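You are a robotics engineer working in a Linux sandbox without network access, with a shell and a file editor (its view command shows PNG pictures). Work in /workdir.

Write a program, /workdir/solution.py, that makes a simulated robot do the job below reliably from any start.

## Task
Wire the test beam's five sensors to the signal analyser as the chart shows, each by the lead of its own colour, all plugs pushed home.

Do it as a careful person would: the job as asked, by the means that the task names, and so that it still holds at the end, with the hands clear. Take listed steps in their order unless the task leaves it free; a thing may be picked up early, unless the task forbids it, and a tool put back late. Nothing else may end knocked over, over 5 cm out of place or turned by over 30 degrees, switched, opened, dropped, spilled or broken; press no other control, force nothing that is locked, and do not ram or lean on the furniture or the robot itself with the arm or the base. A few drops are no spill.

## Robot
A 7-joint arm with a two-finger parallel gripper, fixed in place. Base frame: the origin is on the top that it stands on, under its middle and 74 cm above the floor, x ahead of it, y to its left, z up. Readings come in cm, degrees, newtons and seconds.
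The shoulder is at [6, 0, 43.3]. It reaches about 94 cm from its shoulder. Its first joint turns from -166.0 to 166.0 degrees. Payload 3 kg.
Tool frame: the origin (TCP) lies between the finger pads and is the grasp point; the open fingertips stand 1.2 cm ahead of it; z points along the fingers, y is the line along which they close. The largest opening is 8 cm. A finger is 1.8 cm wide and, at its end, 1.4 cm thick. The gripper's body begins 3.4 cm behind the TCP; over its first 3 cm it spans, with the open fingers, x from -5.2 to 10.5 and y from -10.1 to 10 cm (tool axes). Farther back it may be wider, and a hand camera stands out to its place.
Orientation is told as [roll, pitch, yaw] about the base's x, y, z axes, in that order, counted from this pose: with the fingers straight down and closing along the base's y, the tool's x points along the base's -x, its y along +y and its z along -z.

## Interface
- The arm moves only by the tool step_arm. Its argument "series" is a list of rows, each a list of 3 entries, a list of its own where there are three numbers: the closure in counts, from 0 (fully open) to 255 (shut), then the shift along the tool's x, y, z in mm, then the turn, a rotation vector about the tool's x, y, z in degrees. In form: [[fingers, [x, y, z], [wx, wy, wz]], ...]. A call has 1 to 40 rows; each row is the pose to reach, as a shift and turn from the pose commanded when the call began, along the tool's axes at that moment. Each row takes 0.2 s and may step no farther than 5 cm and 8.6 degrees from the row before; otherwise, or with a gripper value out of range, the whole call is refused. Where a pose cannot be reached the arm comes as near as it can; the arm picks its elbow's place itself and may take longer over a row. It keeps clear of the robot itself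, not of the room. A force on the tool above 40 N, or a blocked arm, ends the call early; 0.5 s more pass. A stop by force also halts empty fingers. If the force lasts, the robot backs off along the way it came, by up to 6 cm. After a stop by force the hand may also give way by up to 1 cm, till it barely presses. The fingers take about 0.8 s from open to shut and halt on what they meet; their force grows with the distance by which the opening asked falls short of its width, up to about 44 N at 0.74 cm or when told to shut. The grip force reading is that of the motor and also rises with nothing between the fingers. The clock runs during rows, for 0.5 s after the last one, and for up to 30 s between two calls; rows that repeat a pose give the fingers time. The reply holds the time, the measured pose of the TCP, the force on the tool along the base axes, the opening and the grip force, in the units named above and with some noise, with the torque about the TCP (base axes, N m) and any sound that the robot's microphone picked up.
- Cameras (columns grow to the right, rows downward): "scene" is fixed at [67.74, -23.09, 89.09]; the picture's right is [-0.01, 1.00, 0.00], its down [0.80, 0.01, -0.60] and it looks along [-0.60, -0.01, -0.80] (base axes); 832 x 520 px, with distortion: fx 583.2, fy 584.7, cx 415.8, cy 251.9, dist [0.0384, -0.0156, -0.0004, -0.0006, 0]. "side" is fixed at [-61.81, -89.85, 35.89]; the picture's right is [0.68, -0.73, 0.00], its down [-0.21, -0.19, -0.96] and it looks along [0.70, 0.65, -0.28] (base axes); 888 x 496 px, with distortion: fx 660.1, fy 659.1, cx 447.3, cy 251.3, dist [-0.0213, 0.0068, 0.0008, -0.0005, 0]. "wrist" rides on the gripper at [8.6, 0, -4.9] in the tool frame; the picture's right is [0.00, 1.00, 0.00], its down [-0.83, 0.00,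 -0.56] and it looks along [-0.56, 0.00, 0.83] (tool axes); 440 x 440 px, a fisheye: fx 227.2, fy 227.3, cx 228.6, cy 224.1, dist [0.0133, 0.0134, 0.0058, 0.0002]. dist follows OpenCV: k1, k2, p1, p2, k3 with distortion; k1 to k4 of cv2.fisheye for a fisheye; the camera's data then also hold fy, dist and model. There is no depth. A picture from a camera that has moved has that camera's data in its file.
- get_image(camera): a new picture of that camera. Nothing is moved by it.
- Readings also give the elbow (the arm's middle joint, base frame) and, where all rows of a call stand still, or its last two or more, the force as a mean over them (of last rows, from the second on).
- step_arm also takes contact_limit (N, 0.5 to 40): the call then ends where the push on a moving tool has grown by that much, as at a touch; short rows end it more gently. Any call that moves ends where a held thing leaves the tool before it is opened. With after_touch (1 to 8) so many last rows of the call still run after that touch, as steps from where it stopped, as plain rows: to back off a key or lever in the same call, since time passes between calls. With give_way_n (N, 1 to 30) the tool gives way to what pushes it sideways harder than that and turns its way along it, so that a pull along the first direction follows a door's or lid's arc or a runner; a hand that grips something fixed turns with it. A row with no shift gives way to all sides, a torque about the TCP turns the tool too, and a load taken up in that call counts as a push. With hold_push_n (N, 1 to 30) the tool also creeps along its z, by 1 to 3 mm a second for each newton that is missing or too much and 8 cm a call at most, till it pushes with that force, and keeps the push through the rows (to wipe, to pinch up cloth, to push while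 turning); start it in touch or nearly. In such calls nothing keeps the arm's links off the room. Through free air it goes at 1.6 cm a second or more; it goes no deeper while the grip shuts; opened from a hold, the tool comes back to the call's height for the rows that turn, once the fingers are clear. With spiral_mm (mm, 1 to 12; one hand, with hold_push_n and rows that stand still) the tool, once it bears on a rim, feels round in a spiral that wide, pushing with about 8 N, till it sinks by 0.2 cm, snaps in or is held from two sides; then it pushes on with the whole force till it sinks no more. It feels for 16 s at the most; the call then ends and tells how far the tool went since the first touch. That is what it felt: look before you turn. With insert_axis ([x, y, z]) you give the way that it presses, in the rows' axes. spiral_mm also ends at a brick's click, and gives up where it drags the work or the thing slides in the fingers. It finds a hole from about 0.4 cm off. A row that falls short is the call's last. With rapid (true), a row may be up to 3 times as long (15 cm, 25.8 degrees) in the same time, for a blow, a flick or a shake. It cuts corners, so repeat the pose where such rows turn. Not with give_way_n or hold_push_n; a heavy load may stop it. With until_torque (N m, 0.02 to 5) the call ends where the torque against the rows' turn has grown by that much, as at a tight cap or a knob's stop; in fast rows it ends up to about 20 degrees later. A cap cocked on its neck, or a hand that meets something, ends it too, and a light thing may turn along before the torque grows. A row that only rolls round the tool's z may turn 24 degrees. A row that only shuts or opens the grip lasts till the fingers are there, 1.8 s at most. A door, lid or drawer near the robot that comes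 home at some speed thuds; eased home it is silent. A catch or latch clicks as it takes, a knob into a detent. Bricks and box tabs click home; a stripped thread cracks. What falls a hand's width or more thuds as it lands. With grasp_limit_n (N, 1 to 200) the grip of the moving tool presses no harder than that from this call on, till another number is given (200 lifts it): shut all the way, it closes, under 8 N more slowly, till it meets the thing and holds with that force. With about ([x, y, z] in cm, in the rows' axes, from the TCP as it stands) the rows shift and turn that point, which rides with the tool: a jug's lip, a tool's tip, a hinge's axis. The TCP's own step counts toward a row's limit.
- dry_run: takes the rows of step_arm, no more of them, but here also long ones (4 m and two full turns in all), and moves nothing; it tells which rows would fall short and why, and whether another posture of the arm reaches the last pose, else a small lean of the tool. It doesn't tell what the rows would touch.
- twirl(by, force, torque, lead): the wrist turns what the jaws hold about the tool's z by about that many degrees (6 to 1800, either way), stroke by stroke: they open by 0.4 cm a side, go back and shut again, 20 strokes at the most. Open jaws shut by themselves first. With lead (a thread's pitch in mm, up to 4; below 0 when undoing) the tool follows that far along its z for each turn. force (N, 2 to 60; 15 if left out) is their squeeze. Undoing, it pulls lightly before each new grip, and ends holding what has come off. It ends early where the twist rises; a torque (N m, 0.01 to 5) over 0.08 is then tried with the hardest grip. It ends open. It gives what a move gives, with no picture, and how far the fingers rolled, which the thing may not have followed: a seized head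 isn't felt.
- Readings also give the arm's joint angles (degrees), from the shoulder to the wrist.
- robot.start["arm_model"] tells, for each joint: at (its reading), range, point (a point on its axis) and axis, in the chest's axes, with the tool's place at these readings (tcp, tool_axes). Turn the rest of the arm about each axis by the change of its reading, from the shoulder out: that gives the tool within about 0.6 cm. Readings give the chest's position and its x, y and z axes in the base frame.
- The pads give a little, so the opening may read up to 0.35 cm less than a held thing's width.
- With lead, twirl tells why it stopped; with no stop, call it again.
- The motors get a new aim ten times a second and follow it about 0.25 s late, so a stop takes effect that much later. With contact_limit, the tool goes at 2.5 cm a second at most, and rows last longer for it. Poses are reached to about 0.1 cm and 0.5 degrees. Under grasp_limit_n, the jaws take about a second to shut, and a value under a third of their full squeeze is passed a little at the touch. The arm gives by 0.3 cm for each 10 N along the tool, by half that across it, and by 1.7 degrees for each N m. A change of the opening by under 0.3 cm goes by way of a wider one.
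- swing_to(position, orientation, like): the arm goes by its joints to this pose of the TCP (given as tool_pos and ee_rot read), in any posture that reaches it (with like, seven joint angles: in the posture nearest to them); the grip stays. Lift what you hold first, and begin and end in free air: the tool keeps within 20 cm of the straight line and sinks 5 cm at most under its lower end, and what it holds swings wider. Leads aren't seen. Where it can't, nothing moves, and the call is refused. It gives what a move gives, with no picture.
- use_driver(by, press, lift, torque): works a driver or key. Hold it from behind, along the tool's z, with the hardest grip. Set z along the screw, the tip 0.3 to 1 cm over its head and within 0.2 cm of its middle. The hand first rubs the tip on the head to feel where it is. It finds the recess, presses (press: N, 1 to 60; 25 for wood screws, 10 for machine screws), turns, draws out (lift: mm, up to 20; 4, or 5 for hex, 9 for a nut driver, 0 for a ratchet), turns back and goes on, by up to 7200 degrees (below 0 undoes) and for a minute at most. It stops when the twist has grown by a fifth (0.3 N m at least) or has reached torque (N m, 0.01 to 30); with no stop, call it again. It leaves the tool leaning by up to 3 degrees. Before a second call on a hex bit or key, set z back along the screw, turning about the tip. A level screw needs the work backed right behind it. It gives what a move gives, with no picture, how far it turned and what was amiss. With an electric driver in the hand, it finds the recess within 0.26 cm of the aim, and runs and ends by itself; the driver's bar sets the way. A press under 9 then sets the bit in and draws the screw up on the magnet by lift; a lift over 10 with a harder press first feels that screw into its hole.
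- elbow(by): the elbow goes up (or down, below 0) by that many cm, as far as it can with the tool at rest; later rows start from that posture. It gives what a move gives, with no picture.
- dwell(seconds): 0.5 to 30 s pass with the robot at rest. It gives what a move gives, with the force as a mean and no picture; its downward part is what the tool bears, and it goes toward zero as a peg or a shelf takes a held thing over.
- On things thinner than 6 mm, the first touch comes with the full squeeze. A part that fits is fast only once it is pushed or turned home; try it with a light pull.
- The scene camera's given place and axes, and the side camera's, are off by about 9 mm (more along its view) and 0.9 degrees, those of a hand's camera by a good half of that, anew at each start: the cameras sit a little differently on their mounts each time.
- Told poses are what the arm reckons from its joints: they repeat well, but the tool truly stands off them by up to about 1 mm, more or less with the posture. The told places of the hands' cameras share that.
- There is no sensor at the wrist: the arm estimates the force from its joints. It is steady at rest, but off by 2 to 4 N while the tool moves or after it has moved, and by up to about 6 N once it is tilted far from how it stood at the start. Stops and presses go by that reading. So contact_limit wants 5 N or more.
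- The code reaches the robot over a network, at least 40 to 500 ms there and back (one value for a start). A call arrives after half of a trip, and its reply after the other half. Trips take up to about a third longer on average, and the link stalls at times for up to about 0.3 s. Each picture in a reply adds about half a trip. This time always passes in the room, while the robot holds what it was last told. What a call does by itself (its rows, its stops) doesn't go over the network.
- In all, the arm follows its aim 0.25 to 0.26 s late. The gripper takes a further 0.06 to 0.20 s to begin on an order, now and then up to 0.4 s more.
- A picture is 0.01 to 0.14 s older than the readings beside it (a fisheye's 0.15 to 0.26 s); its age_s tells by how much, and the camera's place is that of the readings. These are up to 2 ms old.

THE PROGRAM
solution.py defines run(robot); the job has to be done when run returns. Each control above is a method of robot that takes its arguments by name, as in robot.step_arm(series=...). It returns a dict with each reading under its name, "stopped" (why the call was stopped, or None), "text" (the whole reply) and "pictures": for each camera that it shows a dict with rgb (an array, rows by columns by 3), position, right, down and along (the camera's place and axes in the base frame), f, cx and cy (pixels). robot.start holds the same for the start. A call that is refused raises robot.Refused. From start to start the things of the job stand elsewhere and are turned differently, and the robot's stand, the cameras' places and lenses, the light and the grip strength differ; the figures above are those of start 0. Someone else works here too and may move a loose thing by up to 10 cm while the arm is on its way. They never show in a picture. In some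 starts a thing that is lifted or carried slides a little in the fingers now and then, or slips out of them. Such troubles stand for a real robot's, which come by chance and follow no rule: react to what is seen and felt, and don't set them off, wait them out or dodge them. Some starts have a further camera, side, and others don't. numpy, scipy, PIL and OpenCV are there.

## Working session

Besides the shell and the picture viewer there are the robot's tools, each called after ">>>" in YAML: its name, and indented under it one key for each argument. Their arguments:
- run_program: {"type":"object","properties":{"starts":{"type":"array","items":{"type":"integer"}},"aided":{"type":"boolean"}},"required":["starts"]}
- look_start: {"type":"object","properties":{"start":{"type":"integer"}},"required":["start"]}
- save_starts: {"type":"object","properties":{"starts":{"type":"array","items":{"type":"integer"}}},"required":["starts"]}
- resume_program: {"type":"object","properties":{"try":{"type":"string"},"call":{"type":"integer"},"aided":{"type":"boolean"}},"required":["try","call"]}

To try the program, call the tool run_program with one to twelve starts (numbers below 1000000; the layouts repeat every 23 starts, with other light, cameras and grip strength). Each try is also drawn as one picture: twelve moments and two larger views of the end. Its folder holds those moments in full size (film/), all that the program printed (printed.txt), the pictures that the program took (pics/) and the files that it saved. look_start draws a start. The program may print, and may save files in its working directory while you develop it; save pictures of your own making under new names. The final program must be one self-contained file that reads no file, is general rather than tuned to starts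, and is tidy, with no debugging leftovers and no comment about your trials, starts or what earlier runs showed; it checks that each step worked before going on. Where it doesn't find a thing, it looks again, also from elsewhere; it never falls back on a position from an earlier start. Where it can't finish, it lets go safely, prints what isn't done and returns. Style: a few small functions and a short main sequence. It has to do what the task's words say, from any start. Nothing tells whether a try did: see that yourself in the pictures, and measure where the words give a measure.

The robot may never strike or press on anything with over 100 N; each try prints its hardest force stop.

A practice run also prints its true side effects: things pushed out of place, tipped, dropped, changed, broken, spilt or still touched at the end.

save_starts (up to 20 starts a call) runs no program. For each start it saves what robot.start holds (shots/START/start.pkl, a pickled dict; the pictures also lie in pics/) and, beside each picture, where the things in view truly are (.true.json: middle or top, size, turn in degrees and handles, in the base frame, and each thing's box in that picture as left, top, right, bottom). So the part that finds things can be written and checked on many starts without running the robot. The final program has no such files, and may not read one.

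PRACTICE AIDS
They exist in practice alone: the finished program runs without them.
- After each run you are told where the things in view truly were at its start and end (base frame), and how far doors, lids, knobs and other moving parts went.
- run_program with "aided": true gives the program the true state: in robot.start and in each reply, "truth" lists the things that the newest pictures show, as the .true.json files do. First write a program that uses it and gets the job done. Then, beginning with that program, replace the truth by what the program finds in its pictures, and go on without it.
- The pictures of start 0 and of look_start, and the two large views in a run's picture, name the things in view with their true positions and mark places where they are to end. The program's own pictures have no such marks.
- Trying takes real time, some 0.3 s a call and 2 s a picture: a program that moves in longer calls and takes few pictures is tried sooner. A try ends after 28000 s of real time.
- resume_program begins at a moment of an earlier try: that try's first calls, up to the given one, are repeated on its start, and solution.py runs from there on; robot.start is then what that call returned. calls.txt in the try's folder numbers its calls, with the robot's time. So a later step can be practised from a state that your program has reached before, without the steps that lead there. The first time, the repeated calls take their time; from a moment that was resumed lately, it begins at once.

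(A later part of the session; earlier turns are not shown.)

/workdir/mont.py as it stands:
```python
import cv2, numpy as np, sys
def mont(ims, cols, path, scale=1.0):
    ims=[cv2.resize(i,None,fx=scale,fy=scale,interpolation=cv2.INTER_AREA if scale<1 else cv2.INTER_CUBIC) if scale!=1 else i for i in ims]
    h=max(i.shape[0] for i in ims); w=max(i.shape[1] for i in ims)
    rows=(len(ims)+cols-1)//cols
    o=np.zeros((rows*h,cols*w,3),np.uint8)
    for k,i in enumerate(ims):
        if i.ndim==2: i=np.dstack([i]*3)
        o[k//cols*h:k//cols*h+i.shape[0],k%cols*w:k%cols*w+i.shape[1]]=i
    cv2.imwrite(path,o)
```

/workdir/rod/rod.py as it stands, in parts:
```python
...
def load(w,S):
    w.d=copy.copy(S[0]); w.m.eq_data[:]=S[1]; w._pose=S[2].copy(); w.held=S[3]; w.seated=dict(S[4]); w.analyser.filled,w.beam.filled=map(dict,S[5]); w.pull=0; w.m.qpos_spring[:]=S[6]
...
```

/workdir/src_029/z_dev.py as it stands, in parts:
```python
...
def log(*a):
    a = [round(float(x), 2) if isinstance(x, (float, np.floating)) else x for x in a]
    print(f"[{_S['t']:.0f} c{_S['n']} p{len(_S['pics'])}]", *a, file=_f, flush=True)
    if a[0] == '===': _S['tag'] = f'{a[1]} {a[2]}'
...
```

```bash
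cd /workdir && cat src/g_bench.py src/z_dev.py
```

```text
# ---------------------------------------------------------------- what is on the bench

CHART_VIEWS = [hand_pose([28, -26, 30], 195, -15), hand_pose([33, -21, 31], 185, -12), hand_pose([30, -35, 32], 205, -15)]
ROW_VIEWS = [hand_pose([26, -12, 20], 175, 35), hand_pose([26, -24, 22], 175, 30), hand_pose([28, 0, 22], 180, 35)]
TABLE_VIEWS = [hand_pose([10, -30, 24], 150, 25), hand_pose([22, -56, 22], 180, 15)]


class Bench:
    """The chart, the two rows of sockets and the table, as the hand camera shows them."""

    def __init__(self, arm):
        self.arm = arm
        self.analyser, self.beam = Row(6, 4., 5.2, 1.3), Row(5, 4.8, 5.6, .7)
        self.rows = [self.analyser, self.beam]
        self.chart = self.channels = self.sensors = self.table = self.table_tint = self.held = None
        self.sightings, self.missed = [], []

    def view_from(self, pose):
        """The view from the pose, or from as near it as the arm gets."""
        self.arm.glide(pose, ease=2)
        return self.arm.look()

    def boxes(self):
        return (OWN_STAND + [chart_box(self.chart)]
                + row_boxes(self.analyser, 12.5, 6) + row_boxes(self.beam, 15, 3, -2.7))

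    def note_sockets(self, view, within=1.9):
        for row in self.rows:
            for index in row.free():
                place = row.spot(view, index, within)
                if place is not None and np.linalg.norm(place - view.place) < 32:
                    self.sightings.append((view, row, index, view.pixels(place)))
        return calibrate(self.arm.mount, self.rows, self.sightings)

    def find_rows(self, poses):
        for pose in poses:
            view = self.view_from(pose)
            if self.analyser.pose is None:
                self.analyser.pose = self.analyser.find(view, .12)
            if self.analyser.pose is not None:
                self.beam.pose = self.beam.find(view, .12, apart_from=self.analyser)
            if self.beam.pose is not None:
                return self.note_sockets(view)
        raise Trouble('the sockets were not found')

    def read_sensors(self, view):
        tops = [view.sample(level_grid(self.beam.socket(index), .65, 1.3)) for index in range(self.beam.count)]
        tints = np.array([np.median(tint(top), (0, 1)) for top in tops])
        known = np.array(list(TINTS.values())) - TINTS['white']
        _, colours = linear_sum_assignment(np.linalg.norm(tints[:, None] - known, axis=2))
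        self.sensors = {list(TINTS)[colour]: index for index, colour in enumerate(colours)}

    def read_chart(self):
        for pose in CHART_VIEWS:
            view = self.view_from(pose)
            self.chart, fit = find_chart(view)
            self.channels = read_chart(view, self.chart) if fit > .5 else None
            if self.channels:
                return self.note_sockets(view)
        raise Trouble('the chart could not be read')

    def survey(self, first_views):
        """Finds the sockets, reads the chart and calibrates the camera on the sockets from several sides."""
        self.analyser.pose, self.beam.pose, self.arm.mount[:], self.sightings = None, None, 0, []
        self.arm.go_home()
        self.find_rows(first_views)
        analyser, beam = (row.pose[:3] * [1, 1, 0] for row in self.rows)
        view = self.view_from(hand_pose(beam + [4.5, 2, 15], 195, 40))
        self.note_sockets(view)
        self.read_sensors(view)
        self.note_sockets(self.view_from(hand_pose(analyser + [1, -2, 17], 140, 35)))
        self.read_chart()
        self.note_sockets(self.view_from(hand_pose(analyser + [-11, -7, 17], 90, 15)))
        misfit = self.note_sockets(self.view_from(hand_pose(analyser + [-7, -10, 20], 290, -30)))
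        log('survey', self.arm.mount, self.analyser.pose, self.beam.pose, self.chart, self.channels, self.sensors, misfit)
        if misfit > 1:
            raise Trouble('the views of the sockets do not agree')

    def inspect(self):
        """Looks at both rows, and strikes off the plugs that have come out."""
        for row in self.rows:
            view = self.view_from(hand_pose(row.pose[:3] * [1, 1, 0] + [5, 0, 24], 180, 35))
            row.follow(view)
            for index in list(row.filled):
                if row.spot(view, index, .6, EMPTY) is not None:
                    log('OUT', row.count, index)
                    del row.filled[index]

    def ends(self, colour):
        return (self.analyser, self.channels[colour]), (self.beam, self.sensors[colour])

    def seated(self, colour):
        """Whether the lead is in its channel, and whether it is in its sensor."""
        return [index in row.filled for row, index in self.ends(colour)]

    def table_views(self):
        """Views of the table from one place after another, as long as more are asked for."""
        self.arm.go_home()
        self.table = self.arm.look()
        self.table_tint = np.median(tint(self.table.sample(level_grid([3, -45, 0], (12, 22), .5))), (0, 1))
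        self.analyser.follow(self.table)
        yield self.table
        yield from map(self.view_from, TABLE_VIEWS)

    def misses(self, plug):
        """How often the hand has gone for a plug at this place in vain."""
        return sum(np.linalg.norm(plug[:2] - other[:2]) < 1.5 for other in self.missed)

    def loose_plugs(self, colour):
        """A view that shows plugs of this colour on the table, and their poses with their scores."""
        for view in self.table_views():
            found = PlugFinder(view, colour, self.table_tint).everywhere([6, -44], (20, 36))
            log('plugs', colour, [np.r_[pose, score] for pose, score in found])
            plugs = [(pose, score - .05 * self.misses(pose)) for pose, score in found if score > .68
                     and view.pixels(np.r_[pose[:2], 0])[1] < 300 and distance(np.array([[*pose[:2], 1]]), self.boxes())[0] > 1]
            if plugs:
                least = sorted((score for _, score in plugs), reverse=True)[:2 - sum(self.seated(colour))][-1] - .03
                return view, [(pose, score) for pose, score in plugs if score > least]
        raise Trouble(f'no loose {colour} plug was found')

    def clutter(self, view, points, but=None):
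        """How much of the loose leads, other than `but`, the view shows at a grid of points."""
        rgb = view.sample(points, blur(view.rgb, .7))
        loose = [colour for colour in TINTS if colour != but and not (but and all(self.seated(colour)))]
        likest = np.max([0 * rgb[..., 0]] + [likeness(tint(rgb) - self.table_tint, colour) for colour in loose], axis=0)
        return ramp(likest, .25, .8) * ramp(rgb.max(2), 9, 18)

    def crowding(self, spot, but=None):
        """How much there lies round a place on the table."""
        points = level_grid(np.r_[spot[:2], .4], 6, .25)
        weights = np.exp(-((points[..., :2] - spot[:2]) ** 2).sum(2) / 18)
        return np.average(self.clutter(self.table, points, but), weights=weights)


import pickle, time, traceback
np.set_printoptions(suppress=True, linewidth=250, precision=2, legacy='1.25')
_f = open('log.txt', 'w'); _T = time.time(); _S = {'t': 0, 'pics': [], 'n': 0, 'tag': 'white 0'}
def log(*a):
    a = [round(float(x), 2) if isinstance(x, (float, np.floating)) else x for x in a]
    print(f"[{_S['t']:.0f} c{_S['n']} p{len(_S['pics'])}]", *a, file=_f, flush=True)
    if a[0] == '===': _S['tag'] = f'{a[1]} {a[2]}'
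class _Robot:
    def __init__(s, r): s.r = r; s.start = r.start; s.Refused = r.Refused; s.last = r.start; s.calls = open('moves.txt', 'w')
    def __getattr__(s, name):
        def call(**kw):
            _S['n'] += 1
            if _S['t'] > LIMIT: raise SystemError('time limit')
            r = getattr(s.r, name)(**kw)
            _S['t'] = r.get('t', _S['t'])
            if name == 'get_image':
                p = dict(r['pictures'][kw['camera']]); p.update(cam=kw['camera'], truth=r.get('truth'), tag=f"{len(_S['pics'])} {_S['tag']}", width=s.last['width'], tool=(s.last['tool_pos'], s.last['ee_rot']), t=_S['t'])
                _S['pics'].append(p)
            else:
                s.last = r
                extra = [l for l in r['text'].split('\n') if 'heard' in l]
                print(_S['n'], name, {k: v for k, v in kw.items() if k not in ('series', 'like', 'orientation', 'position')} or '', r['t'], r['tool_pos'], r['ee_rot'], r['force'], r['width'], [round(q) for q in r['joint angles']], r['stopped'] or '', extra or '', file=s.calls, flush=True)
                if r['stopped'] and 'contact_limit' not in kw or extra and 'snap' not in extra[0]: log('NOTE', name, r['stopped'], extra)
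            return r
        return call
def snap(bench, tag):
    keep = _S['tag']; _S['tag'] = keep + ' ' + tag
    r = bench.arm.robot.get_image(camera='scene') if tag in SNAPS else None
    _S['tag'] = keep
    if r and r.get('truth'): log(tag, bench.arm.pose, [(t['centre'], t.get('tilt'), t.get('top_z')) for t in r['truth'] if t['name'].startswith(keep.split()[0])])
SNAPS = ('after', 'end'); LIMIT = 1500
_run = run
def run(robot):
    try: _run(_Robot(robot))
    except Exception: log('CRASH', traceback.format_exc())
    finally:
        pickle.dump(_S['pics'], open('log.pkl', 'wb')); log('real', time.time() - _T)
```

```bash
cd /workdir && cat src/e_arm.py src/f_room.py
```

```text
# ---------------------------------------------------------------- the arm

HOME = hand_pose([14, -41, 22], 180, 20)
# The joints at home, with the elbow on the side from which the wrist can follow all the ways below
HOME_JOINTS = [-119, 8, 44, 147, -40, 40, -42]


def unwound(pose, last_joint=-70):
    """The pose with its azimuth counted through the range of the last joint."""
    return np.r_[pose[:3], wrap(pose[3], azimuth_of(pose) + 180 - last_joint), pose[4:]]


def winding(pose):
    """The hand's azimuth, counted from the way the arm points."""
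    return unwound(pose)[3] - azimuth_of(pose)


class Arm:
    def __init__(self, robot):
        self.robot, self.reply, self.closure = robot, robot.start, 0
        self.mount = np.zeros(6)
        self.sounds = set()

    def call(self, control, **arguments):
        self.reply = control(**arguments)
        self.sounds.update(re.findall(r'\b(?:snap|pop)\b', self.reply['text']))

    def heard(self, sound):
        """Whether there was this sound since it was last asked for."""
        heard = sound in self.sounds
        self.sounds.discard(sound)
        return heard

    @property
    def place(self):
        return np.array(self.reply['tool_pos'], float)

    @property
    def axes(self):
        return Rotation.from_euler('xyz', self.reply['ee_rot'], degrees=True).as_matrix() @ FINGERS_DOWN

    @property
    def pose(self):
        x, y, z = self.axes.T
        tilt = np.degrees(np.arctan2(x[2], -z[2]))
        return hand_pose(self.place, azimuth_of(y) + 90, tilt, -np.degrees(np.arcsin(y[2])))

    @property
    def width(self):
        return self.reply['width']

    def way(self, poses, step, ease):
        """Poses a step apart at most on straight ways through the given ones, smoothed over `ease` of them."""
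        stages = [unwound(self.pose, self.reply['joint angles'][6])] * ease
        for pose in map(unwound, poses):
            change = pose - stages[-1]
            count = int(np.ceil(max(np.linalg.norm(change[:3]) / step, np.linalg.norm(change[3:]) / 7.5, .1)))
            stages.extend(np.linspace(stages[-1], pose, count + 1)[1:])
        stages += stages[-1:] * (ease + 1)
        return [np.mean(stages[last - ease:last], 0) for last in range(ease + 1, len(stages) + 1)]

    def glide(self, *poses, step=3.5, ease=1, **limits):
        """Goes through the poses, `step` a row; tells whether it got to the last."""
        stages = self.way(poses, step, ease)
        for part in np.array_split(stages, (len(stages) + 39) // 40):
            rows = [[self.closure, (10 * (stage[:3] - self.place) @ self.axes).tolist(),
                     turn_between(self.axes, hand_axes(stage)).tolist()] for stage in part]
            self.call(self.robot.step_arm, series=rows, **limits)
            if self.reply['stopped'] or np.linalg.norm(self.place - part[-1][:3]) > 1.4:
                return False
        return np.linalg.norm(self.place - poses[-1][:3]) < .6

    def move(self, *poses, **pace):
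        if not self.glide(*poses, **pace):
            log('short', poses[-1], self.pose, self.reply['joint angles'], self.reply['text'][-400:])
            raise Trouble(self.reply['stopped'] or 'a pose is out of reach')

    def go_home(self):
        """Brings the hand over the open table, and the arm into its usual posture."""
        if not self.glide(HOME, ease=2) or np.abs(np.subtract(self.reply['joint angles'], HOME_JOINTS)).max() > 15:
            angles = Rotation.from_matrix(hand_axes(HOME) @ FINGERS_DOWN).as_euler('xyz', degrees=True)
            self.call(self.robot.swing_to, position=HOME[:3].tolist(), orientation=angles.tolist(), like=HOME_JOINTS)

    def raise_elbow(self):
        """With the elbow at its highest, the wrist stays clear of the shoulder."""
        with suppress(self.robot.Refused):
            self.call(self.robot.elbow, by=15)

    def stand(self, rows, **limits):
        self.call(self.robot.step_arm, series=[[self.closure, [0, 0, 0], [0, 0, 0]]] * rows, **limits)

    def aim_fingers(self, width):
        """The fingers go to this opening during the next move."""
        self.closure = int(np.clip(round(255 * (1 - width / 8)), 0, 255))

    def set_fingers(self, width):
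        self.aim_fingers(width)
        self.stand(3)

    def look(self):
        self.call(self.robot.dwell, seconds=.5)
        return View(self.robot.get_image(camera='wrist')['pictures']['wrist'], self.mount)


# ---------------------------------------------------------------- room for the hand

def hand_points():
    """Points on the hand's skin, in the tool frame: body, cable box, camera and flange."""
    body = [(x, y, z) for y in np.linspace(-10.2, 10.2, 13) for half, z in ((2, -3.4), (2.3, -6), (2.6, -9))
            for x in (-half, 0, half)]
    box = list(product((-5.2, -4), (-1.5, 0, 1.5), (-4.2, -6, -7.8)))
    camera = [(x, y, z) for y in (-1.2, 1.2) for x, z in ((9.4, -4.6), (10.6, -6.3), (7.4, -5.9), (8.6, -7.7), (5, -8))]
    flange = [4.5 * heading(angle) + z * UP for angle in range(0, 360, 30) for z in range(-26, -9, 4)]
    fingers = [(x, side * y, z) for x in (-1, 1) for side in (-1, 1) for y, z in ((3.9, -2.5), (3.2, -.6))]
    return np.array(body + box + camera + flange + fingers, float)


HAND = hand_points()


def box(middle, half, yaw=0., lean=0.):
    return np.array(middle, float), np.array(half, float), turn([0, 0, yaw]) @ turn([0, -lean, 0])


def distance(points, boxes):
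    """How far each point is from the nearest box; below 0 inside one."""
    gaps = np.array([np.abs((points - middle) @ axes) - half for middle, half, axes in boxes])
    return (np.linalg.norm(np.maximum(gaps, 0), axis=2) + np.minimum(gaps.max(2), 0)).min(0)


OWN_STAND = [box([-1.75, 3.4, 8.5], [16.75, 17.1, 1.5]), box([0, 0, 3.5], [9.5, 9.5, 3.5]), box([2, 0, 25], [11, 9, 15])]


def chart_box(pose):
    """The chart with its stand, and 1 cm to spare before it."""
    behind = heading(pose[2], CHART_LEAN - 90)
    middle = chart_points(pose, np.zeros(1), np.array([CHART_LENGTH / 2])).ravel() + 8 * behind
    return box(middle, [CHART_LENGTH / 2, CHART_HALF_WIDTH, 9], pose[2], CHART_LEAN)


def row_boxes(row, half_length, half_width, offset=0.):
    """The thing that carries a row of sockets, and the plugs in them."""
    x, y, _, yaw = row.pose
    middle = np.array([x, y, row.top / 2]) + offset * heading(yaw)
    plugs = [box(row.socket(index) + 2 * UP, [.7, .7, 2], yaw) for index in row.filled]
    return [box(middle, [half_length, half_width, row.top / 2], yaw)] + plugs


def hand_clearance(pose, boxes):
    """The hand's least distance from the boxes; less than that where its body would touch the table."""
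    points = pose[:3] + HAND @ hand_axes(pose).T
    return min(distance(points, boxes).min(), 10 * (points[:, 2].min() - .3))
```

```bash
cd /workdir && cat src/a_geo.py src/b_sock.py
```

```text
"""Wires the test beam's five sensors to the signal analyser as the chart shows.

Lengths are in cm and in the base frame unless a comment says otherwise; angles are in degrees.
"""
import re
from contextlib import suppress
from itertools import combinations, product

import cv2
import numpy as np
from scipy.ndimage import maximum_filter
from scipy.optimize import least_squares, linear_sum_assignment
from scipy.spatial.transform import Rotation

UP = np.array([0., 0., 1.])
FINGERS_DOWN = np.diag([-1., 1., -1.])


class Trouble(Exception):
    """A step did not work."""


# ---------------------------------------------------------------- geometry

def unit(v):
    v = np.asarray(v, float)
    return v / np.linalg.norm(v, axis=-1, keepdims=True)


def turn(vector):
    """The rotation matrix of a rotation vector."""
    return cv2.Rodrigues(np.radians(np.asarray(vector, float)))[0]


def turn_between(a, b):
    """The rotation vector, in the axes a, that leads to the axes b."""
    return Rotation.from_matrix(a.T @ b).as_rotvec(degrees=True)


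def heading(azimuth, elevation=0.):
    a, e = np.radians([azimuth, elevation])
    return np.array([np.cos(a) * np.cos(e), np.sin(a) * np.cos(e), np.sin(e)])


def azimuth_of(v):
    return np.degrees(np.arctan2(v[1], v[0]))


def wrap(angle, middle=0.):
    return (angle - middle + 180) % 360 - 180 + middle


def hand_pose(place, azimuth, tilt, roll=0.):
    """The hand's camera side faces the azimuth and is raised by the tilt; it rolls about that heading."""
    return np.r_[place, azimuth, tilt, roll].astype(float)


def hand_axes(pose):
    azimuth, tilt, roll = pose[3:]
    x, z = heading(azimuth, tilt), heading(azimuth, tilt - 90)
    return turn(heading(azimuth) * roll) @ np.column_stack([x, np.cross(z, x), z])


def shifted(pose, by):
    return pose + np.r_[by, 0, 0, 0]


def grid(*ranges):
    return np.stack(np.meshgrid(*ranges, indexing='ij'), -1)


# ---------------------------------------------------------------- pictures

class View:
    """A picture of the hand camera; `mount` is the shared correction of that camera's seat."""

    def __init__(self, picture, mount):
        self.rgb = np.asarray(picture['rgb'], np.float32)
        self.mount = mount
        self.focal = np.array([picture['f'], picture['fy']])
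        self.middle = np.array([picture['cx'], picture['cy']])
        self.lens = np.r_[picture['dist'][3::-1], 1.]
        self.told_place = np.array(picture['position'], float)
        self.told_axes = np.column_stack([picture['right'], picture['down'], picture['along']])

    @property
    def place(self):
        return self.told_place + self.told_axes @ self.mount[:3]

    def pixels(self, points):
        local = (points - self.place) @ self.told_axes @ turn(self.mount[3:])
        radius = np.hypot(local[..., 0], local[..., 1]) + 1e-9
        angle = np.arctan2(radius, local[..., 2])
        scale = angle * np.polyval(self.lens, angle ** 2) / radius
        return local[..., :2] * scale[..., None] * self.focal + self.middle

    def sample(self, points, image=None):
        """The picture's values (or those of an image derived from it) at a grid of points."""
        where = self.pixels(points).astype(np.float32)
        return cv2.remap(self.rgb if image is None else image, where, None, cv2.INTER_LINEAR)


def level_grid(middle, half, step):
    """Points of a level rectangle round `middle`."""
    x, y = (np.arange(-h, h + step / 2, step) for h in np.broadcast_to(half, 2))
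    return grid(x, y, [0.])[:, :, 0] + middle


def blur(image, sigma):
    return cv2.GaussianBlur(image, (0, 0), sigma)


def correlate(image, kernel):
    return cv2.filter2D(image, -1, kernel.astype(np.float32), borderType=cv2.BORDER_REPLICATE)


def peaks(score, spacing, least):
    found = np.argwhere((score == maximum_filter(score, spacing)) & (score > least))
    return [tuple(index) for index in found]


def climb(score, start, span, rounds):
    """A narrowing grid search for the best pose; `score` rates an array of poses."""
    best, offsets = np.asarray(start, float), grid(*[np.linspace(-1, 1, 5)] * len(start)).reshape(-1, len(start))
    for level in range(rounds):
        poses = best + offsets * span * .5 ** level
        scores = score(poses)
        best = poses[scores.argmax()]
    return best, scores.max()


def ramp(value, zero, one):
    return np.clip((value - zero) / (one - zero), 0, 1)


# ---------------------------------------------------------------- sockets

# A socket looks rounder than this only while it is empty
EMPTY = .78


def round_marks(view, middle, half, radius):
    """Centres and roundness of the rings and discs on a level surface round `middle`."""
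    step = radius / 10
    points = level_grid(middle, np.add(half, radius), step)
    gx, gy = np.gradient(blur(view.sample(points), .7), axis=(0, 1))
    xx, xy, yy = ((a * b).sum(2) for a, b in ((gx, gx), (gx, gy), (gy, gy)))
    damping = 1 / np.sqrt(xx + yy + 9)
    xx, xy, yy = xx * damping, xy * damping, yy * damping
    u, v = np.mgrid[-10:11, -10:11]
    disc, twice = (np.hypot(u, v) <= 10) * 1., 2 * np.arctan2(v, u)
    radial = correlate(xx - yy, disc * np.cos(twice)) + correlate(2 * xy, disc * np.sin(twice))
    lopsided = np.hypot(correlate(xx - yy, disc), correlate(2 * xy, disc))
    score = (radial - .5 * lopsided) / correlate(xx + yy + .5, disc)
    marks = []
    for i, j in peaks(score[10:-10, 10:-10], 15, .65):
        window = np.s_[i:i + 21, j:j + 21]
        tensor = np.stack([xx[window], xy[window], xy[window], yy[window]], -1).reshape(-1, 2, 2)
        shift = meeting_point(tensor, np.column_stack([u.ravel(), v.ravel()]))
        marks.append((points[i + 10, j + 10] + step * np.r_[shift, 0], score[i + 10, j + 10]))
    return marks


def meeting_point(tensor, pixels):
    """Where the gradients of a round mark point; those of stray edges are given no weight."""
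    strength = np.trace(tensor, axis1=1, axis2=2) + 1e-9
    across = strength[:, None, None] * np.eye(2) - tensor
    centre = np.zeros(2)
    for _ in range(5):
        arm = pixels - centre
        miss = np.einsum('ni,nij,nj->n', arm, across, arm) / strength
        weighted = across * (np.exp(-miss / 6) * (np.linalg.norm(arm, axis=1) < 9.5))[:, None, None]
        centre = np.linalg.solve(weighted.sum(0) + 1e-6 * np.eye(2), np.einsum('nij,nj->i', weighted, pixels))
    return centre


class Row:
    """A row of sockets; they count from the left as seen from the robot."""

    def __init__(self, count, pitch, top, mark_radius):
        self.count, self.pitch, self.top, self.mark_radius = count, pitch, top, mark_radius
        self.pose = None
        self.filled = {}

    def socket(self, index):
        return self.pose[:3] + heading(self.pose[3]) * self.pitch * (index - (self.count - 1) / 2)

    def free(self):
        return [index for index in range(self.count) if index not in self.filled]

    def find(self, view, tolerance, apart_from=None):
        """The pose at which the view shows the whole pattern of the empty sockets, or None."""
        slots = np.array(self.free())
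        if len(slots) < 2:
            return None
        height = self.top if self.pose is None else self.pose[2]
        marks = round_marks(view, np.r_[view.place[:2], height], 34, self.mark_radius)
        if apart_from:
            marks = [mark for mark in marks if np.linalg.norm(mark[0] - apart_from.pose[:3]) > 13]
        share = (slots - slots[0]) / np.ptp(slots)
        places = np.array([place for place, _ in marks])
        best, pose = EMPTY, None
        for first, last in combinations(sorted(places, key=lambda p: -p[1]), 2):
            if abs(np.linalg.norm(last - first) / np.ptp(slots) / self.pitch - 1) < tolerance:
                gaps = np.linalg.norm((first + np.outer(share, last - first))[:, None] - places, axis=2)
                scores = [marks[gap.argmin()][1] * (gap.min() < .3) for gap in gaps]
                score = np.mean(scores) if len(slots) > 4 else min(scores)
                if score > best:
                    middle = first + (last - first) * ((self.count - 1) / 2 - slots[0]) / np.ptp(slots)
                    best, pose = score, np.r_[middle, azimuth_of(last - first)]
        return pose

    def follow(self, view):
        """Takes over the row's new pose if the view shows that it was moved, and tells whether it was."""
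        in_place = [self.spot(view, index, .5, EMPTY) is not None for index in self.free()]
        pose = self.find(view, .05) if 2 * sum(in_place) < len(in_place) else None
        moved = (pose is not None and .5 < np.linalg.norm(pose[:2] - self.pose[:2]) < 13
                 and abs(wrap(pose[3] - self.pose[3])) < 45)
        if moved:
            log('MOVED', self.pose, pose)
            self.pose = pose
        return moved

    def spot(self, view, index, within, least=.65):
        """Where the view shows this socket to be empty, or None."""
        marks = round_marks(view, self.socket(index), within, self.mark_radius)
        place, score = max(marks, key=lambda mark: mark[1], default=(None, 0))
        return place if score > least else None


def calibrate(mount, rows, sightings):
    """Fits the camera's seat and the rows' poses to (view, row, index, pixel) sightings."""
    def misses(values):
        mount[:] = values[:6]
        for row, pose in zip(rows, values[6:].reshape(-1, 4)):
            row.pose = pose
        errors = [view.pixels(row.socket(index)) - pixel for view, row, index, pixel in sightings]
        return np.concatenate(errors + [mount / 3, [3 * (row.pose[2] - row.top) for row in rows]])

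    fit = least_squares(misses, np.concatenate([mount] + [row.pose for row in rows]), loss='soft_l1', f_scale=.5)
    return np.median(np.abs(misses(fit.x)))
```

```bash
cd /workdir && cat src/c_plug.py src/d_chart.py; cat ed.py sm.sh res.py
```

```text
# ---------------------------------------------------------------- colours and plugs

# log(red / green) and log(blue / green), less those of the table top
TINTS = {'red': (1.2, 0.), 'yellow': (.3, -.6), 'green': (-.5, -.4), 'blue': (-.25, .65), 'white': (.17, .11)}
PLUG_RADIUS = .7
# A plug along its axis, from its middle towards the pin: (from, to, radius)
CABLE, RELIEF, BODY, BARREL, PIN = (-4., -2.3, .2), (-2.3, -1.5, .35), (-1.5, 0., .7), (0., 1.3, .6), (1.3, 2.3, .2)


def tint(rgb):
    logs = np.log(np.asarray(rgb, np.float32) + 6)
    return logs[..., [0, 2]] - logs[..., [1]]


def likeness(tints, colour):
    """How much of this colour, from 0 to 1, is in pixels with these tints."""
    size, full = np.linalg.norm(tints, axis=-1) + 1e-6, np.linalg.norm(TINTS[colour])
    along = tints @ unit(TINTS[colour])
    if colour == 'white':
        return (ramp(along, .02, .15) * ramp(size, .55, .35)).astype(np.float32)
    return (ramp(along, .1 * full, .85 * full) * ramp(along / size, .8, .92)).astype(np.float32)


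def cover(s, t, parts):
    """The blurred outline of these parts of a plug, s along its axis and t across."""
    inside = np.max([np.minimum(np.minimum(s - a, b - s), r - abs(t)) for a, b, r in parts], axis=0)
    length = np.minimum(s - parts[0][0], parts[-1][1] - s)
    width = np.max([np.where((s >= a) & (s <= b), r - abs(t), -1) for a, b, r in parts], axis=0)
    return ramp(np.maximum(inside, np.minimum(length, width)), -.15, .15)


def agreement(samples, pattern):
    """The correlation of each row of samples with the pattern; faint ones count less."""
    samples, pattern = samples - samples.mean(-1, keepdims=True), unit(pattern - pattern.mean())
    return samples @ pattern / np.sqrt((samples ** 2 + .01).sum(-1))


class PlugFinder:
    """Matches a plug's outline, lying level at the height z, with one colour of one view."""

    def __init__(self, view, colour, table_tint, z=PLUG_RADIUS):
        tints = tint(blur(view.rgb, .5)) - table_tint
        self.view, self.colour, self.z = view, colour, z
        own, grey = likeness(tints, colour), likeness(tints, 'white')
        if colour == 'white':
            red = np.ascontiguousarray(view.rgb[..., 0])
            brighter = np.log((blur(red, .5) + 6) / (cv2.medianBlur(red.astype(np.uint8), 61) + 6.))
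            own = own * ramp(brighter, .15, .45).astype(np.float32)
        self.maps = np.dstack([own, grey])

    def around(self, poses, s, t):
        """The lead's colour and the metal's at places s along and t across each of the poses (x, y, azimuth)."""
        a = np.radians(poses[:, 2:])
        x, y = poses[:, :1] + s * np.cos(a) - t * np.sin(a), poses[:, 1:2] + s * np.sin(a) + t * np.cos(a)
        return np.moveaxis(self.view.sample(np.dstack([x, y, 0 * x + self.z]), self.maps), 2, 0)

    def outline(self, poses, step=.1, side=0):
        """How well a plug's outline fits at each of the poses; what lies beside it on one side can be left out."""
        s, t = grid(np.arange(-3.2, 2.7, step), np.arange(-1.2, 1.21, step)).reshape(-1, 2).T
        s, t = s[side * t < .65], t[side * t < .65]
        own, grey = self.around(poses, s, t)
        plastic, metal = [CABLE, RELIEF, BODY], [BARREL, PIN]
        if self.colour == 'white':
            return (agreement(own, cover(s, t, plastic) + .4 * cover(s, t, metal))
                    + agreement(grey, cover(s, t, plastic + metal))) / 2
        return .75 * agreement(own, cover(s, t, plastic)) + .25 * agreement(grey, cover(s, t, metal))

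    def runs_on(self, pose, end):
        """Whether a cable goes on from the plug's front (end 1) or its back (end -1), from 0 to 1."""
        ring = np.radians(np.arange(-110, 111, 5))
        return min(self.around(pose, end * (2.3 + reach * np.cos(ring)), reach * np.sin(ring))[0].max()
                   for reach in (.9, 1.3, 1.7))

    def score(self, pose):
        """The outline's fit; less for a body that is not filled, for a cable at the pin or for none at the back."""
        pose = pose[None]
        fit = max(self.outline(pose, side=side)[0] - .05 * abs(side) for side in (-1, 0, 1))
        body = self.around(pose, *grid(np.arange(-1.3, -.1, .2), [-.45, .45]).reshape(-1, 2).T)[0].mean()
        backwards = ramp(self.runs_on(pose, 1), .1, .4) + ramp(self.runs_on(pose, -1), .3, .05)
        return fit - .3 * ramp(body, .6, .2) - .1 * backwards

    def near(self, place, reach):
        """The best pose near a place, and its score."""
        steps = np.arange(-reach, reach + .1, .4)
        poses = grid(place[0] + steps, place[1] + steps, np.arange(0, 360, 15)).reshape(-1, 3)
        rough = poses[self.outline(poses, .3).argmax()]
        turned = rough + np.r_[-heading(rough[2])[:2], 180]
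        fits = [climb(self.outline, start, [.4, .4, 12], 4)[0] for start in (rough, turned)]
        return max(((pose, self.score(pose)) for pose in fits), key=lambda fit: fit[1])

    def cable(self, plug, length):
        """Poses 1 cm apart along the cable that runs out of a plug."""
        path = [np.r_[plug[:2] + RELIEF[0] * heading(plug[2])[:2], plug[2]]]
        for _ in range(length):
            azimuths = path[-1][2] + np.arange(-24, 25, 3)
            backwards = -np.array([heading(azimuth) for azimuth in azimuths])
            probes = np.r_[path[-1][:2], .3] + backwards[:, None] * np.arange(.5, 2.1, .25)[:, None]
            best = np.argmax(self.view.sample(probes, self.maps)[..., 0].mean(1) - abs(azimuths - path[-1][2]) / 500)
            path.append(np.r_[path[-1][:2] + backwards[best, :2], azimuths[best]])
        return path

    def everywhere(self, middle, half):
        """The poses of the plugs in a rectangle with their scores, the likeliest first."""
        points = level_grid(np.r_[middle, self.z], half, .2)
        own = self.view.sample(points, self.maps)[..., 0]
        blobs = blur(own, 2) - blur(own, 7)
        spots = sorted(peaks(blobs, 9, .25), key=lambda index: -blobs[index])[:14]
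        found = []
        for pose, score in sorted((self.near(points[index], 1.2) for index in spots), key=lambda fit: -fit[1]):
            if score > .55 and all(np.linalg.norm(pose[:2] - other[:2]) > 1.2 for other, _ in found):
                found.append((pose, score))
        return found


def rim(along, angles):
    """Points round a held plug, as (along it from the TCP, across it, towards the camera)."""
    return np.array([[along, 0, 0] + .665 * heading(90, 90 - angle) for angle in angles])


SHOULDER, TIP = 2.12, 3.08
# The edges of a held plug, as (weight, points, axis that crosses them): the ends of its body, the near and the far
# half of the barrel's end, the pin's tip, the barrel's sides
HELD_EDGES = [(2, rim(-.565, range(-50, 51, 20)), 0), (2, rim(.875, range(-50, 51, 20)), 0),
              (1, rim(SHOULDER, (-60, -48, -35, 35, 48, 60)), 0),
              (1, rim(SHOULDER, (-145, -132, -120, 120, 132, 145)), 0),
              (2, np.array([[TIP - .24, 0, 0] + .24 * heading(angle) for angle in range(-45, 46, 15)]), 0),
              (1, np.linspace([1.35, -.665, 0], [2.05, -.665, 0], 6), 1),
              (1, np.linspace([1.35, .665, 0], [2.05, .665, 0], 6), 1)]


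def fit_held_plug(view, origin, axes, trust):
    """A held plug's shifts along the axes, and its swivel; the more trust in the grasp, the more they have to show."""
    image = np.log(blur(view.rgb, .5) + 12)

    def score(poses):
        cos, sin = np.cos(np.radians(poses[:, 3:])), np.sin(np.radians(poses[:, 3:]))
        total = -trust * poses ** 2 @ [.05, 0, .3, .0004]
        for weight, points, crossing in HELD_EDGES:
            along, across, towards = (points[:, k] + poses[:, [k]] for k in range(3))
            places = origin + np.dstack([along * cos - towards * sin, across, along * sin + towards * cos]) @ axes
            before, behind = (view.sample(places + step * axes[crossing], image) for step in (-.03, .03))
            total = total + weight * np.linalg.norm((behind - before).mean(1) / 2.4, axis=1) ** .5
        return total

    poses = grid(np.arange(-.72, .61, .06), [-.1, 0, .1], np.arange(-.6, .8, .15), range(-25, 26, 5)).reshape(-1, 4)
    starts = poses[np.argsort(-score(poses))[:3]]
    return max((climb(score, start, [.06, .06, .15, 4], 3) for start in starts), key=lambda fit: fit[1])[0]


# ---------------------------------------------------------------- the chart

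CHART_LEAN = 60
CHART_HALF_WIDTH, CHART_LENGTH = 21., 30.4
CHART_ROWS = 21. - 4.5 * np.arange(5)
# The pen strokes of the digits 1 to 6, as x, y, x, y, ...
DIGITS = ([1, 3, 5, 0, 5, 13, 1, 13, 9, 13],
          [1, 3, 2, 1, 5, 0, 8, 1, 8, 5, 2, 10, 1, 13, 9, 13],
          [1, 2, 3, 0, 7, 0, 8, 3, 7, 6, 4, 6, 7, 6, 9, 9, 7, 13, 3, 13, 1, 11],
          [7, 13, 7, 0, 6, 0, 0, 10, 9, 10],
          [8, 0, 2, 0, 1, 6, 4, 5, 7, 5, 9, 9, 7, 13, 3, 13, 1, 11],
          [8, 2, 6, 0, 4, 0, 2, 2, 1, 6, 1, 9, 2, 12, 5, 13, 8, 12, 9, 9, 8, 6, 5, 5, 1, 7])


def chart_points(poses, u, v):
    """Points of the sheet, u to the right and v up, for poses (x, y, way one faces to read it) of its foot."""
    x, y, a = (np.atleast_2d(poses)[:, [k]] for k in range(3))
    a, back, z = np.radians(a), v * np.cos(np.radians(CHART_LEAN)), v * np.sin(np.radians(CHART_LEAN))
    return np.dstack([x + back * np.cos(a) + u * np.sin(a), y + back * np.sin(a) - u * np.cos(a), z + 0 * x])


def find_chart(view):
    """The pose of the chart and how well it fits: a pale sheet with coloured lines, on the table."""
    u, v = grid(np.arange(-23, 23.1, 2), np.arange(-2.2, 23, .75)).reshape(-1, 2).T
    row = np.abs(v[:, None] - CHART_ROWS[:4])
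    line = (np.abs(v[:, None] + .7 - CHART_ROWS[:4]).min(1) < .5) & (u > -12) & (u < 10)
    square = (row.min(1) < 1.6) & (u > -16) & (u < -12)
    pattern = 1. * ((abs(u) < CHART_HALF_WIDTH + .1) & (v > 0) & ~line & ~square)
    tints = tint(view.rgb)
    paper = (ramp(np.linalg.norm(tints, axis=2), .25, .12) * ramp(view.rgb.mean(2), 60, 130)).astype(np.float32)

    def fit(sigma):
        image = blur(paper, sigma)
        return lambda poses: agreement(view.sample(chart_points(poses, u, v), image), pattern)

    poses = grid(np.arange(27, 50, 1.), np.arange(-32, 8, 3.), np.arange(-36, 37, 6)).reshape(-1, 3)
    starts = poses[np.argsort(-fit(2.5)(poses))[:8]]
    return max((climb(fit(1), start, [1, 2, 4], 5) for start in starts), key=lambda found: found[1])


def glyph(ink):
    """The biggest blot of an ink image, centred and scaled to a standard height."""
    _, labels, boxes, _ = cv2.connectedComponentsWithStats((ink > .5).astype(np.uint8))
    if len(boxes) < 2:
        return np.zeros(24 * 24)
    left, top, width, height, _ = boxes[1 + boxes[1:, 4].argmax()]
    scale = 20 / height
    move = np.array([[scale, 0, 12 - scale * (left + width / 2)], [0, scale, 2 - scale * top]])
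    return blur(cv2.warpAffine(ink.astype(np.float32), move, (24, 24)), 1).ravel()


def digit_scores(ink):
    """How much an ink image is like each of the digits 1 to 6, by its shape and by whether it has a loop."""
    looped = cv2.connectedComponents(np.pad(np.uint8(ink < .5), 1, constant_values=1), connectivity=4)[0] > 2
    lines = [np.int32(np.reshape(strokes, (-1, 2)) * [4.3, 4] + 12) for strokes in DIGITS]
    drawn = [cv2.polylines(np.zeros((80, 80), np.uint8), [line], False, 1, 10) for line in lines]
    return [agreement(glyph(ink), glyph(image)) - .1 * (looped != (digit in (4, 6)))
            for digit, image in enumerate(drawn, 1)]


def read_row(view, pose, height):
    """The tint of one row's square and line, and how much its digit is like 1 to 6."""
    def patch(u, v):
        v, u = grid(height + v, u).transpose(2, 0, 1)
        return view.sample(chart_points(pose, u.ravel(), v.ravel()).reshape(*u.shape, 3))

    grey = patch(np.arange(16.4, 20.4, .1), np.arange(2.1, -2.1, -.1)).mean(2)
    paper = np.median(tint(patch(np.arange(5, 10.), np.array([1.2, 1.8]))), (0, 1))
    line = np.median(tint(patch(np.arange(-11, 9.), np.array([-.7]))), (0, 1))
    return line - paper, digit_scores(ramp(grey, np.percentile(grey, 80), np.percentile(grey, 3) - 1))


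def read_chart(view, pose):
    """{colour: index of its channel}, or None where a row is in doubt."""
    tints, digits = zip(*(read_row(view, pose, height) for height in CHART_ROWS))
    known = np.array(list(TINTS.values())) - TINTS['white']
    _, colours = linear_sum_assignment(np.linalg.norm(np.array(tints)[:, None] - known, axis=2))
    channels = np.argmax(digits, 1)
    second, first = np.sort(digits, 1)[:, -2:].T
    log('chart', pose, channels + 1, first, second)
    if len(set(channels)) < len(channels) or min(first) < .8 or min(first - second) < .05:
        return None
    return {list(TINTS)[colour]: int(channel) for colour, channel in zip(colours, channels)}
def sub(f,a,b):
    f='/workdir/src/'+f; t=open(f).read(); assert t.count(a)==1,(f,a,t.count(a)); open(f,'w').write(t.replace(a,b))
def between(f,a,b,new):
    f='/workdir/src/'+f; t=open(f).read(); i=t.index(a); j=t.index(b,i); open(f,'w').write(t[:i]+new+t[j:])
for d in "$@"; do echo "== $d"; grep -E "TROUBLE|NOTE|spiral|===|CRASH|pushed.*False" $d/log.txt | sed 's/ c[0-9]* p/ p/; s/  */ /g; s/TROUBLE/!/; s/the [a-z]* plug/plug/; s/step_arm stopped in//' | cut -c1-${W:-70} | awk '{printf "%s | ", $0} END{print ""}' | cut -c1-${N:-2500}; done
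# res.py expfile run:call ... -> solution.py for resumed experiments
import sys,re,glob,ast,numpy as np
S={}
for a in sys.argv[2:]:
    r,n,*v=a.split(':'); n=int(n); L=open(f'runs/{r}/log.txt').read().split('\n')
    base=r
    while not any('survey' in x for x in L): base=open(f'runs/{base}/base').read().strip(); L=open(f'runs/{base}/log.txt').read().split('\n')
    l=[x for x in L if 'survey' in x][0]; vals=[[float(y) for y in x.split()] for x in re.findall(r'\[([-\d\. ]+)\]',l)]
    m=[x for x in open(f'runs/{r}/moves.txt') if int(x.split()[0])<=n][-1]; pos=ast.literal_eval(re.findall(r'\[[^\]]*\]',m)[0])
    S[tuple(pos)]=(vals,v)
code='\nSTATES = '+repr(S)+'''
def resumed(robot, channels, sensors, closure):
    key = min(STATES, key=lambda k: np.linalg.norm(np.subtract(k, robot.start['tool_pos'])))
    (mount, ana, beam, chart), variant = STATES[key]
    b = Bench(Arm(robot)); b.arm.mount[:] = mount; b.analyser.pose, b.beam.pose, b.chart = map(np.array, (ana, beam, chart))
    b.channels = {'red': 1, 'yellow': 2, 'green': 0, 'blue': 5, 'white': 3}; b.sensors = {'red': 0, 'yellow': 1, 'green': 2, 'blue': 3, 'white': 4}
    for row, idx in ((b.analyser, channels), (b.beam, sensors)):
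        for i in idx: row.filled[i] = shifted(plugging_pose(np.zeros(3), 0, -.85), -1.08 * UP), -.85
    b.arm.closure = closure; b.held = SLANTED[0], 0
    return b, variant
'''
open('solution.py','w').write(''.join(open(f).read() for f in sorted(glob.glob('src/[a-y]_*.py')))+code+open(sys.argv[1]).read()+open('src/z_dev.py').read().replace('LIMIT = 1500','LIMIT = 1200'))
ast.parse(open('solution.py').read()); print(S)
```

```bash
cd /workdir && cat v11.py; cat v5.py | head -40; tail -12 runs/029_start157/log.txt | cut -c1-200; tail -8 runs/029_start157/moves.txt | cut -c1-200; ls runs/029_start157 runs/029_start157/film; ls exp | tail -5
```

```text
# middle of wrist pictures: v11.py run:k,k ...
import pickle,cv2,sys
from mont import mont
I=[]
for a in sys.argv[1:]:
    r,ks=a.split(':'); L=pickle.load(open('runs/'+r+'/log.pkl','rb'))
    for k in ks.split(','):
        if int(k)>=len(L): continue
        i=cv2.resize(L[int(k)]['rgb'][170:370,90:370,::-1][::-1,::-1],None,fx=1.8,fy=1.8,interpolation=cv2.INTER_CUBIC); cv2.putText(i,k,(5,20),0,.6,(0,255,255),2); I.append(i)
mont(I,3,'v/b.png')
# scene pictures chosen by tag substrings:  v5.py zmax run:first:last ...
import pickle,sys,cv2,numpy as np,itertools
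from mont import mont
def crop(p,lo=(-10,-55,0),hi=(38,18,float(sys.argv[1]))):
    P=np.array(list(itertools.product(*zip(lo,hi))),float); A=np.column_stack([p['right'],p['down'],p['along']]); l=(P-p['position'])@A
    uv=l[:,:2]/l[:,2:]*p['f']+[p['cx'],p['cy']]; a=np.maximum(uv.min(0),0).astype(int); b=uv.max(0).astype(int)
    i=p['rgb'][a[1]:b[1],a[0]:b[0],::-1]; k=min(500/i.shape[1],400/i.shape[0]); i=cv2.resize(i,None,fx=k,fy=k,interpolation=cv2.INTER_AREA)
    cv2.putText(i,p['tag'],(5,20),0,.6,(0,255,255),2); return i
I=[]
for a in sys.argv[2:]:
    r,ks=a.split(':'); L=pickle.load(open('runs/'+r+'/log.pkl','rb'))
    for k in ks.split(','):
        if '-' in k: lo,hi=map(int,k.split('-')); I+=[crop(p) for p in L[lo:hi+1] if p['cam']=='scene']
        else:
            p=L[int(k)]
            if p['cam']=='scene': I.append(crop(p))
            else: i=cv2.resize(p['rgb'][...,::-1],(400,400)); cv2.putText(i,p['tag'],(5,20),0,.6,(0,255,255),2); I.append(i)
mont(I,3,'v/b.png')
[698 c295 p51] close [ 16.12 -71.45 276.75] 0.94 (-20, 45, 0)
[698 c295 p51] under [ 0. -0. -0.] 0.0
[704 c297 p51] down 0.03 None
[706 c298 p51] gripped 0.03 1.27
[707 c299 p51] azimuth 0.0 0.5
[721 c304 p52] socket [22.44 -1.34  5.68] [-0.04 -0.01  0.  ] 1.27
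[721 c304 p52] error -0.07 -0.15 0.0
[727 c306 p52] out -0.07
[730 c307 p52] pushed [ 0.08 -0.05 -1.03] [1.2, -1.9, 1.4] True
[737 c311 p53] after [ 13.88 -40.92  26.03 -58.97 -45.1    0.07] [([23.0, -19.9, 8.4], None, 11.5), ([21.7, -35.2, 6.5], 1, None), ([22.4, -1.4, 6.9], 2, None)]
[752 c319 p56] end [ 14.16 -41.07  29.93 180.2   19.8   -0.  ] [([23.0, -19.9, 8.4], None, 11.5), ([21.8, -35.2, 6.5], 1, None), ([22.4, -1.4, 6.9], 2, None)]
[752 c319 p56] real 1824.03
308 step_arm  731.0 [23.33, -1.34, 7.71] [0.0, -44.9, -179.8] [1.9, -1.5, 0.1] 2.57 [-47, 34, 30, 157, -37, 47, -155]  
309 step_arm  732.4 [26.15, -1.41, 12.24] [0.0, -44.9, -179.9] [-1.9, -0.4, -0.4] 2.57 [-52, 25, 40, 157, -27, 54, -162]  
310 step_arm  737.2 [13.88, -40.92, 26.03] [-0.1, -45.1, 121.1] [-1.2, -1.5, -0.6] 2.57 [-94, 20, 21, 120, -16, 86, -185]  
312 step_arm  742.4 [27.36, -25.22, 23.91] [0.2, 35.0, -0.1] [0.7, -1.7, -1.5] 2.57 [-128, -23, 92, 151, 1, 56, -42]  
313 dwell {'seconds': 0.5} 743.5 [27.37, -25.21, 23.9] [-0.3, 35.3, -0.4] [1.0, -1.5, -1.9] 2.57 [-128, -24, 92, 151, 1, 56, -42]  
315 step_arm  746.6 [27.39, 3.42, 24.06] [0.0, 34.9, -0.2] [1.5, -2.0, 0.7] 2.57 [-59, -36, 74, 163, 35, 74, -24]  
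316 dwell {'seconds': 0.5} 747.6 [27.39, 3.41, 24.06] [0.0, 34.9, -0.2] [1.4, -1.7, 0.9] 2.57 [-59, -36, 74, 163, 35, 74, -24]  
318 step_arm  751.7 [14.16, -41.07, 29.93] [0.0, 19.8, 0.2] [0.3, -1.8, -0.1] 2.57 [-124, -10, 52, 148, -15, 46, -62]  
runs/029_start157:
calls.txt
film
film.png
log.pkl
log.txt
moves.txt
pics
printed.txt
solution.py

runs/029_start157/film:
00_0s.png
01_40s.png
02_80s.png
03_117s.png
04_162s.png
05_224s.png
06_332s.png
07_432s.png
08_563s.png
09_611s.png
10_713s.png
11_752s.png
e3.py
e4.py
e40.py
e5.py
e6.py
```

```bash
cd /workdir && cat > v14.py <<'E'
# last inspect views: v14.py run ...
import pickle,sys,cv2,numpy as np
from mont import mont
I=[]
for r in sys.argv[1:]:
    L=pickle.load(open('runs/'+r+'/log.pkl','rb'))
    W=[p for p in L if p['cam']=='wrist']
    for p in W[-1:]:
        i=cv2.resize(p['rgb'][40:330,70:390,::-1],None,fx=1.55,fy=1.55,interpolation=cv2.INTER_CUBIC); cv2.putText(i,r,(5,20),0,.6,(0,255,255),2); I.append(i)
mont(I,3,'v/b.png')
E
python v14.py 029_start157 029_start111 029_start117 029_start122 029_start109 029_start145; python - <<'E'
import cv2
i=cv2.imread('/workdir/runs/029_start157/film/11_752s.png'); print(i.shape)
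E
```

```text
(400, 640, 3)
```

View /workdir/v/b.png

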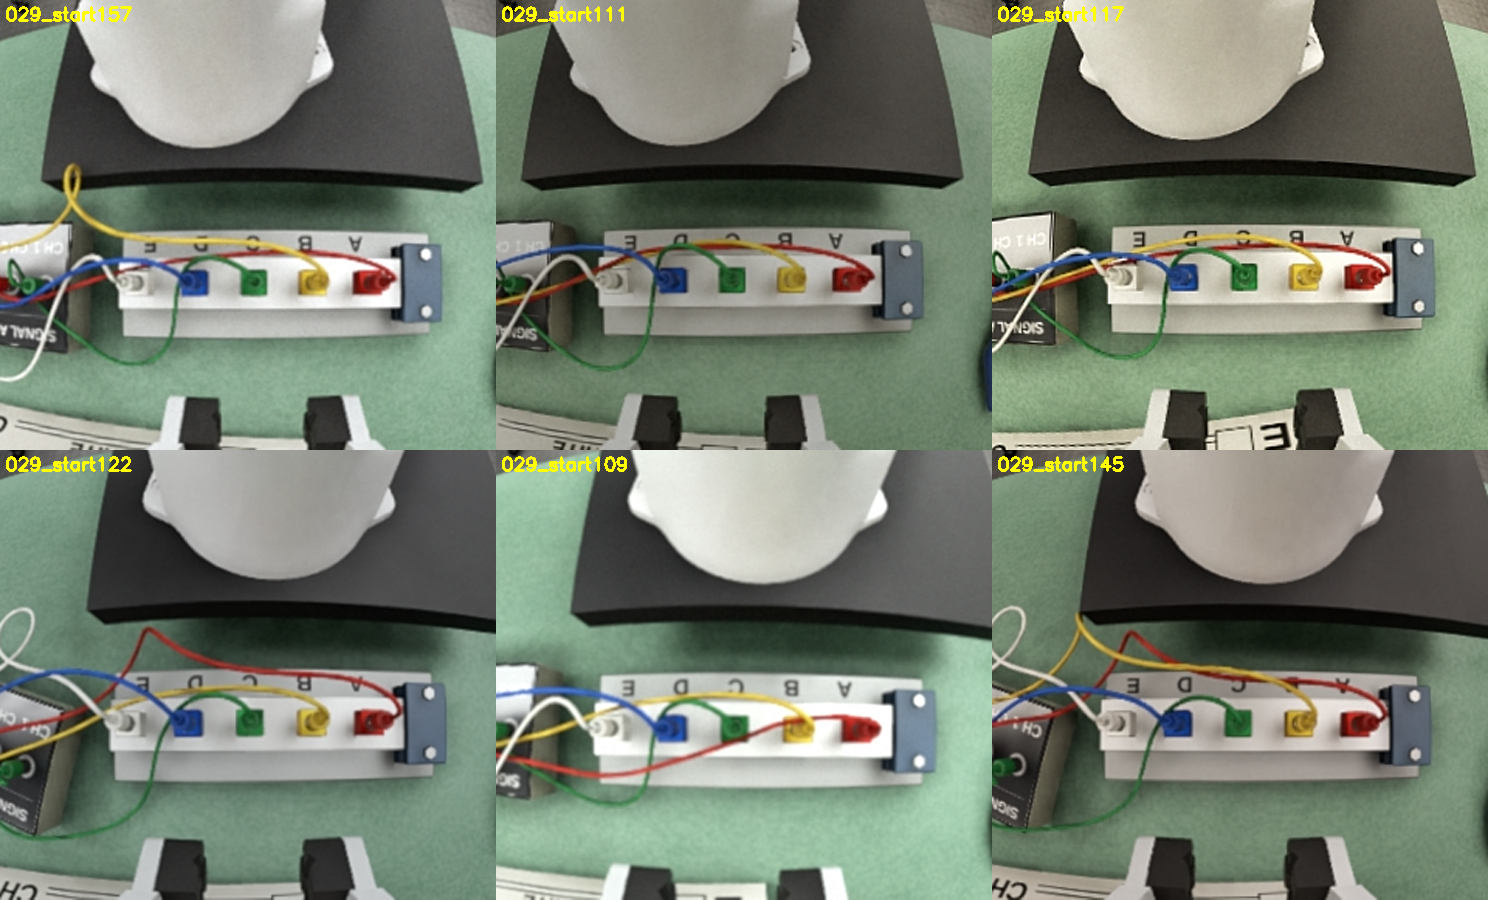

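View /workdir/runs/029_start157/film/11_752s.png

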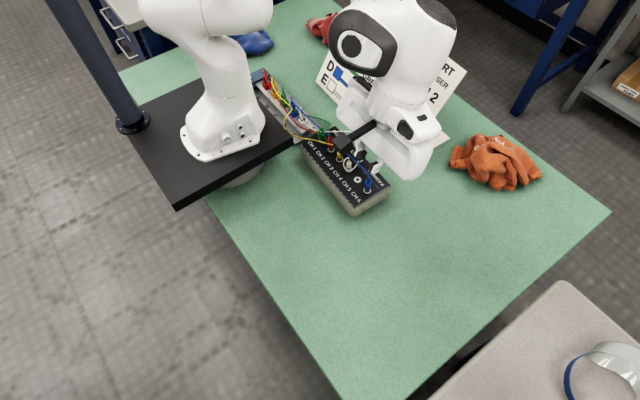

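```bash
cd /workdir && grep -E "===|TROUBLE|stuck|met" runs/029_start157/log.txt | cut -c1-90 | tr '\n' '|'; echo; python - <<'E'
import pickle
for r in ('029_start157','029_start145'):
    L=pickle.load(open(f'/workdir/runs/{r}/log.pkl','rb'))
    print(r,[p['tag'] for p in L if p['cam']=='scene'])
E
```

```text
[36 c20 p6] === green 0|[97 c43 p10] === green 0|[149 c66 p14] === red 0|[212 c90 p18] === red 0|[273 c117 p22] === yellow 0|[332 c140 p26] === yellow 0|[374 c158 p29] stuck (0, 0, 1.2, 0)|[395 c168 p31] === white 0|[430 c183 p33] TROUBLE plug_next_end the white plug was hemmed in|[432 c185 p34] === white 1|[503 c213 p38] === white 0|[574 c241 p42] === blue 0|[609 c256 p44] TROUBLE plug_next_end the blue plug was hemmed in|[610 c258 p45] === blue 1|[676 c285 p49] === blue 0|
029_start157 ['9 green 0 after', '13 green 0 after', '17 red 0 after', '21 red 0 after', '25 yellow 0 after', '30 yellow 0 after', '33 white 0 after', '37 white 1 after', '41 white 0 after', '44 blue 0 after', '48 blue 1 after', '52 blue 0 after', '55 blue 0 end']
029_start145 ['9 green 0 after', '13 green 0 after', '17 red 0 after', '20 red 0 after', '24 red 1 after', '28 yellow 0 after', '32 yellow 0 after', '35 white 0 after', '39 white 1 after', '43 white 0 after', '47 blue 0 after', '51 blue 0 after', '54 blue 0 end']
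```

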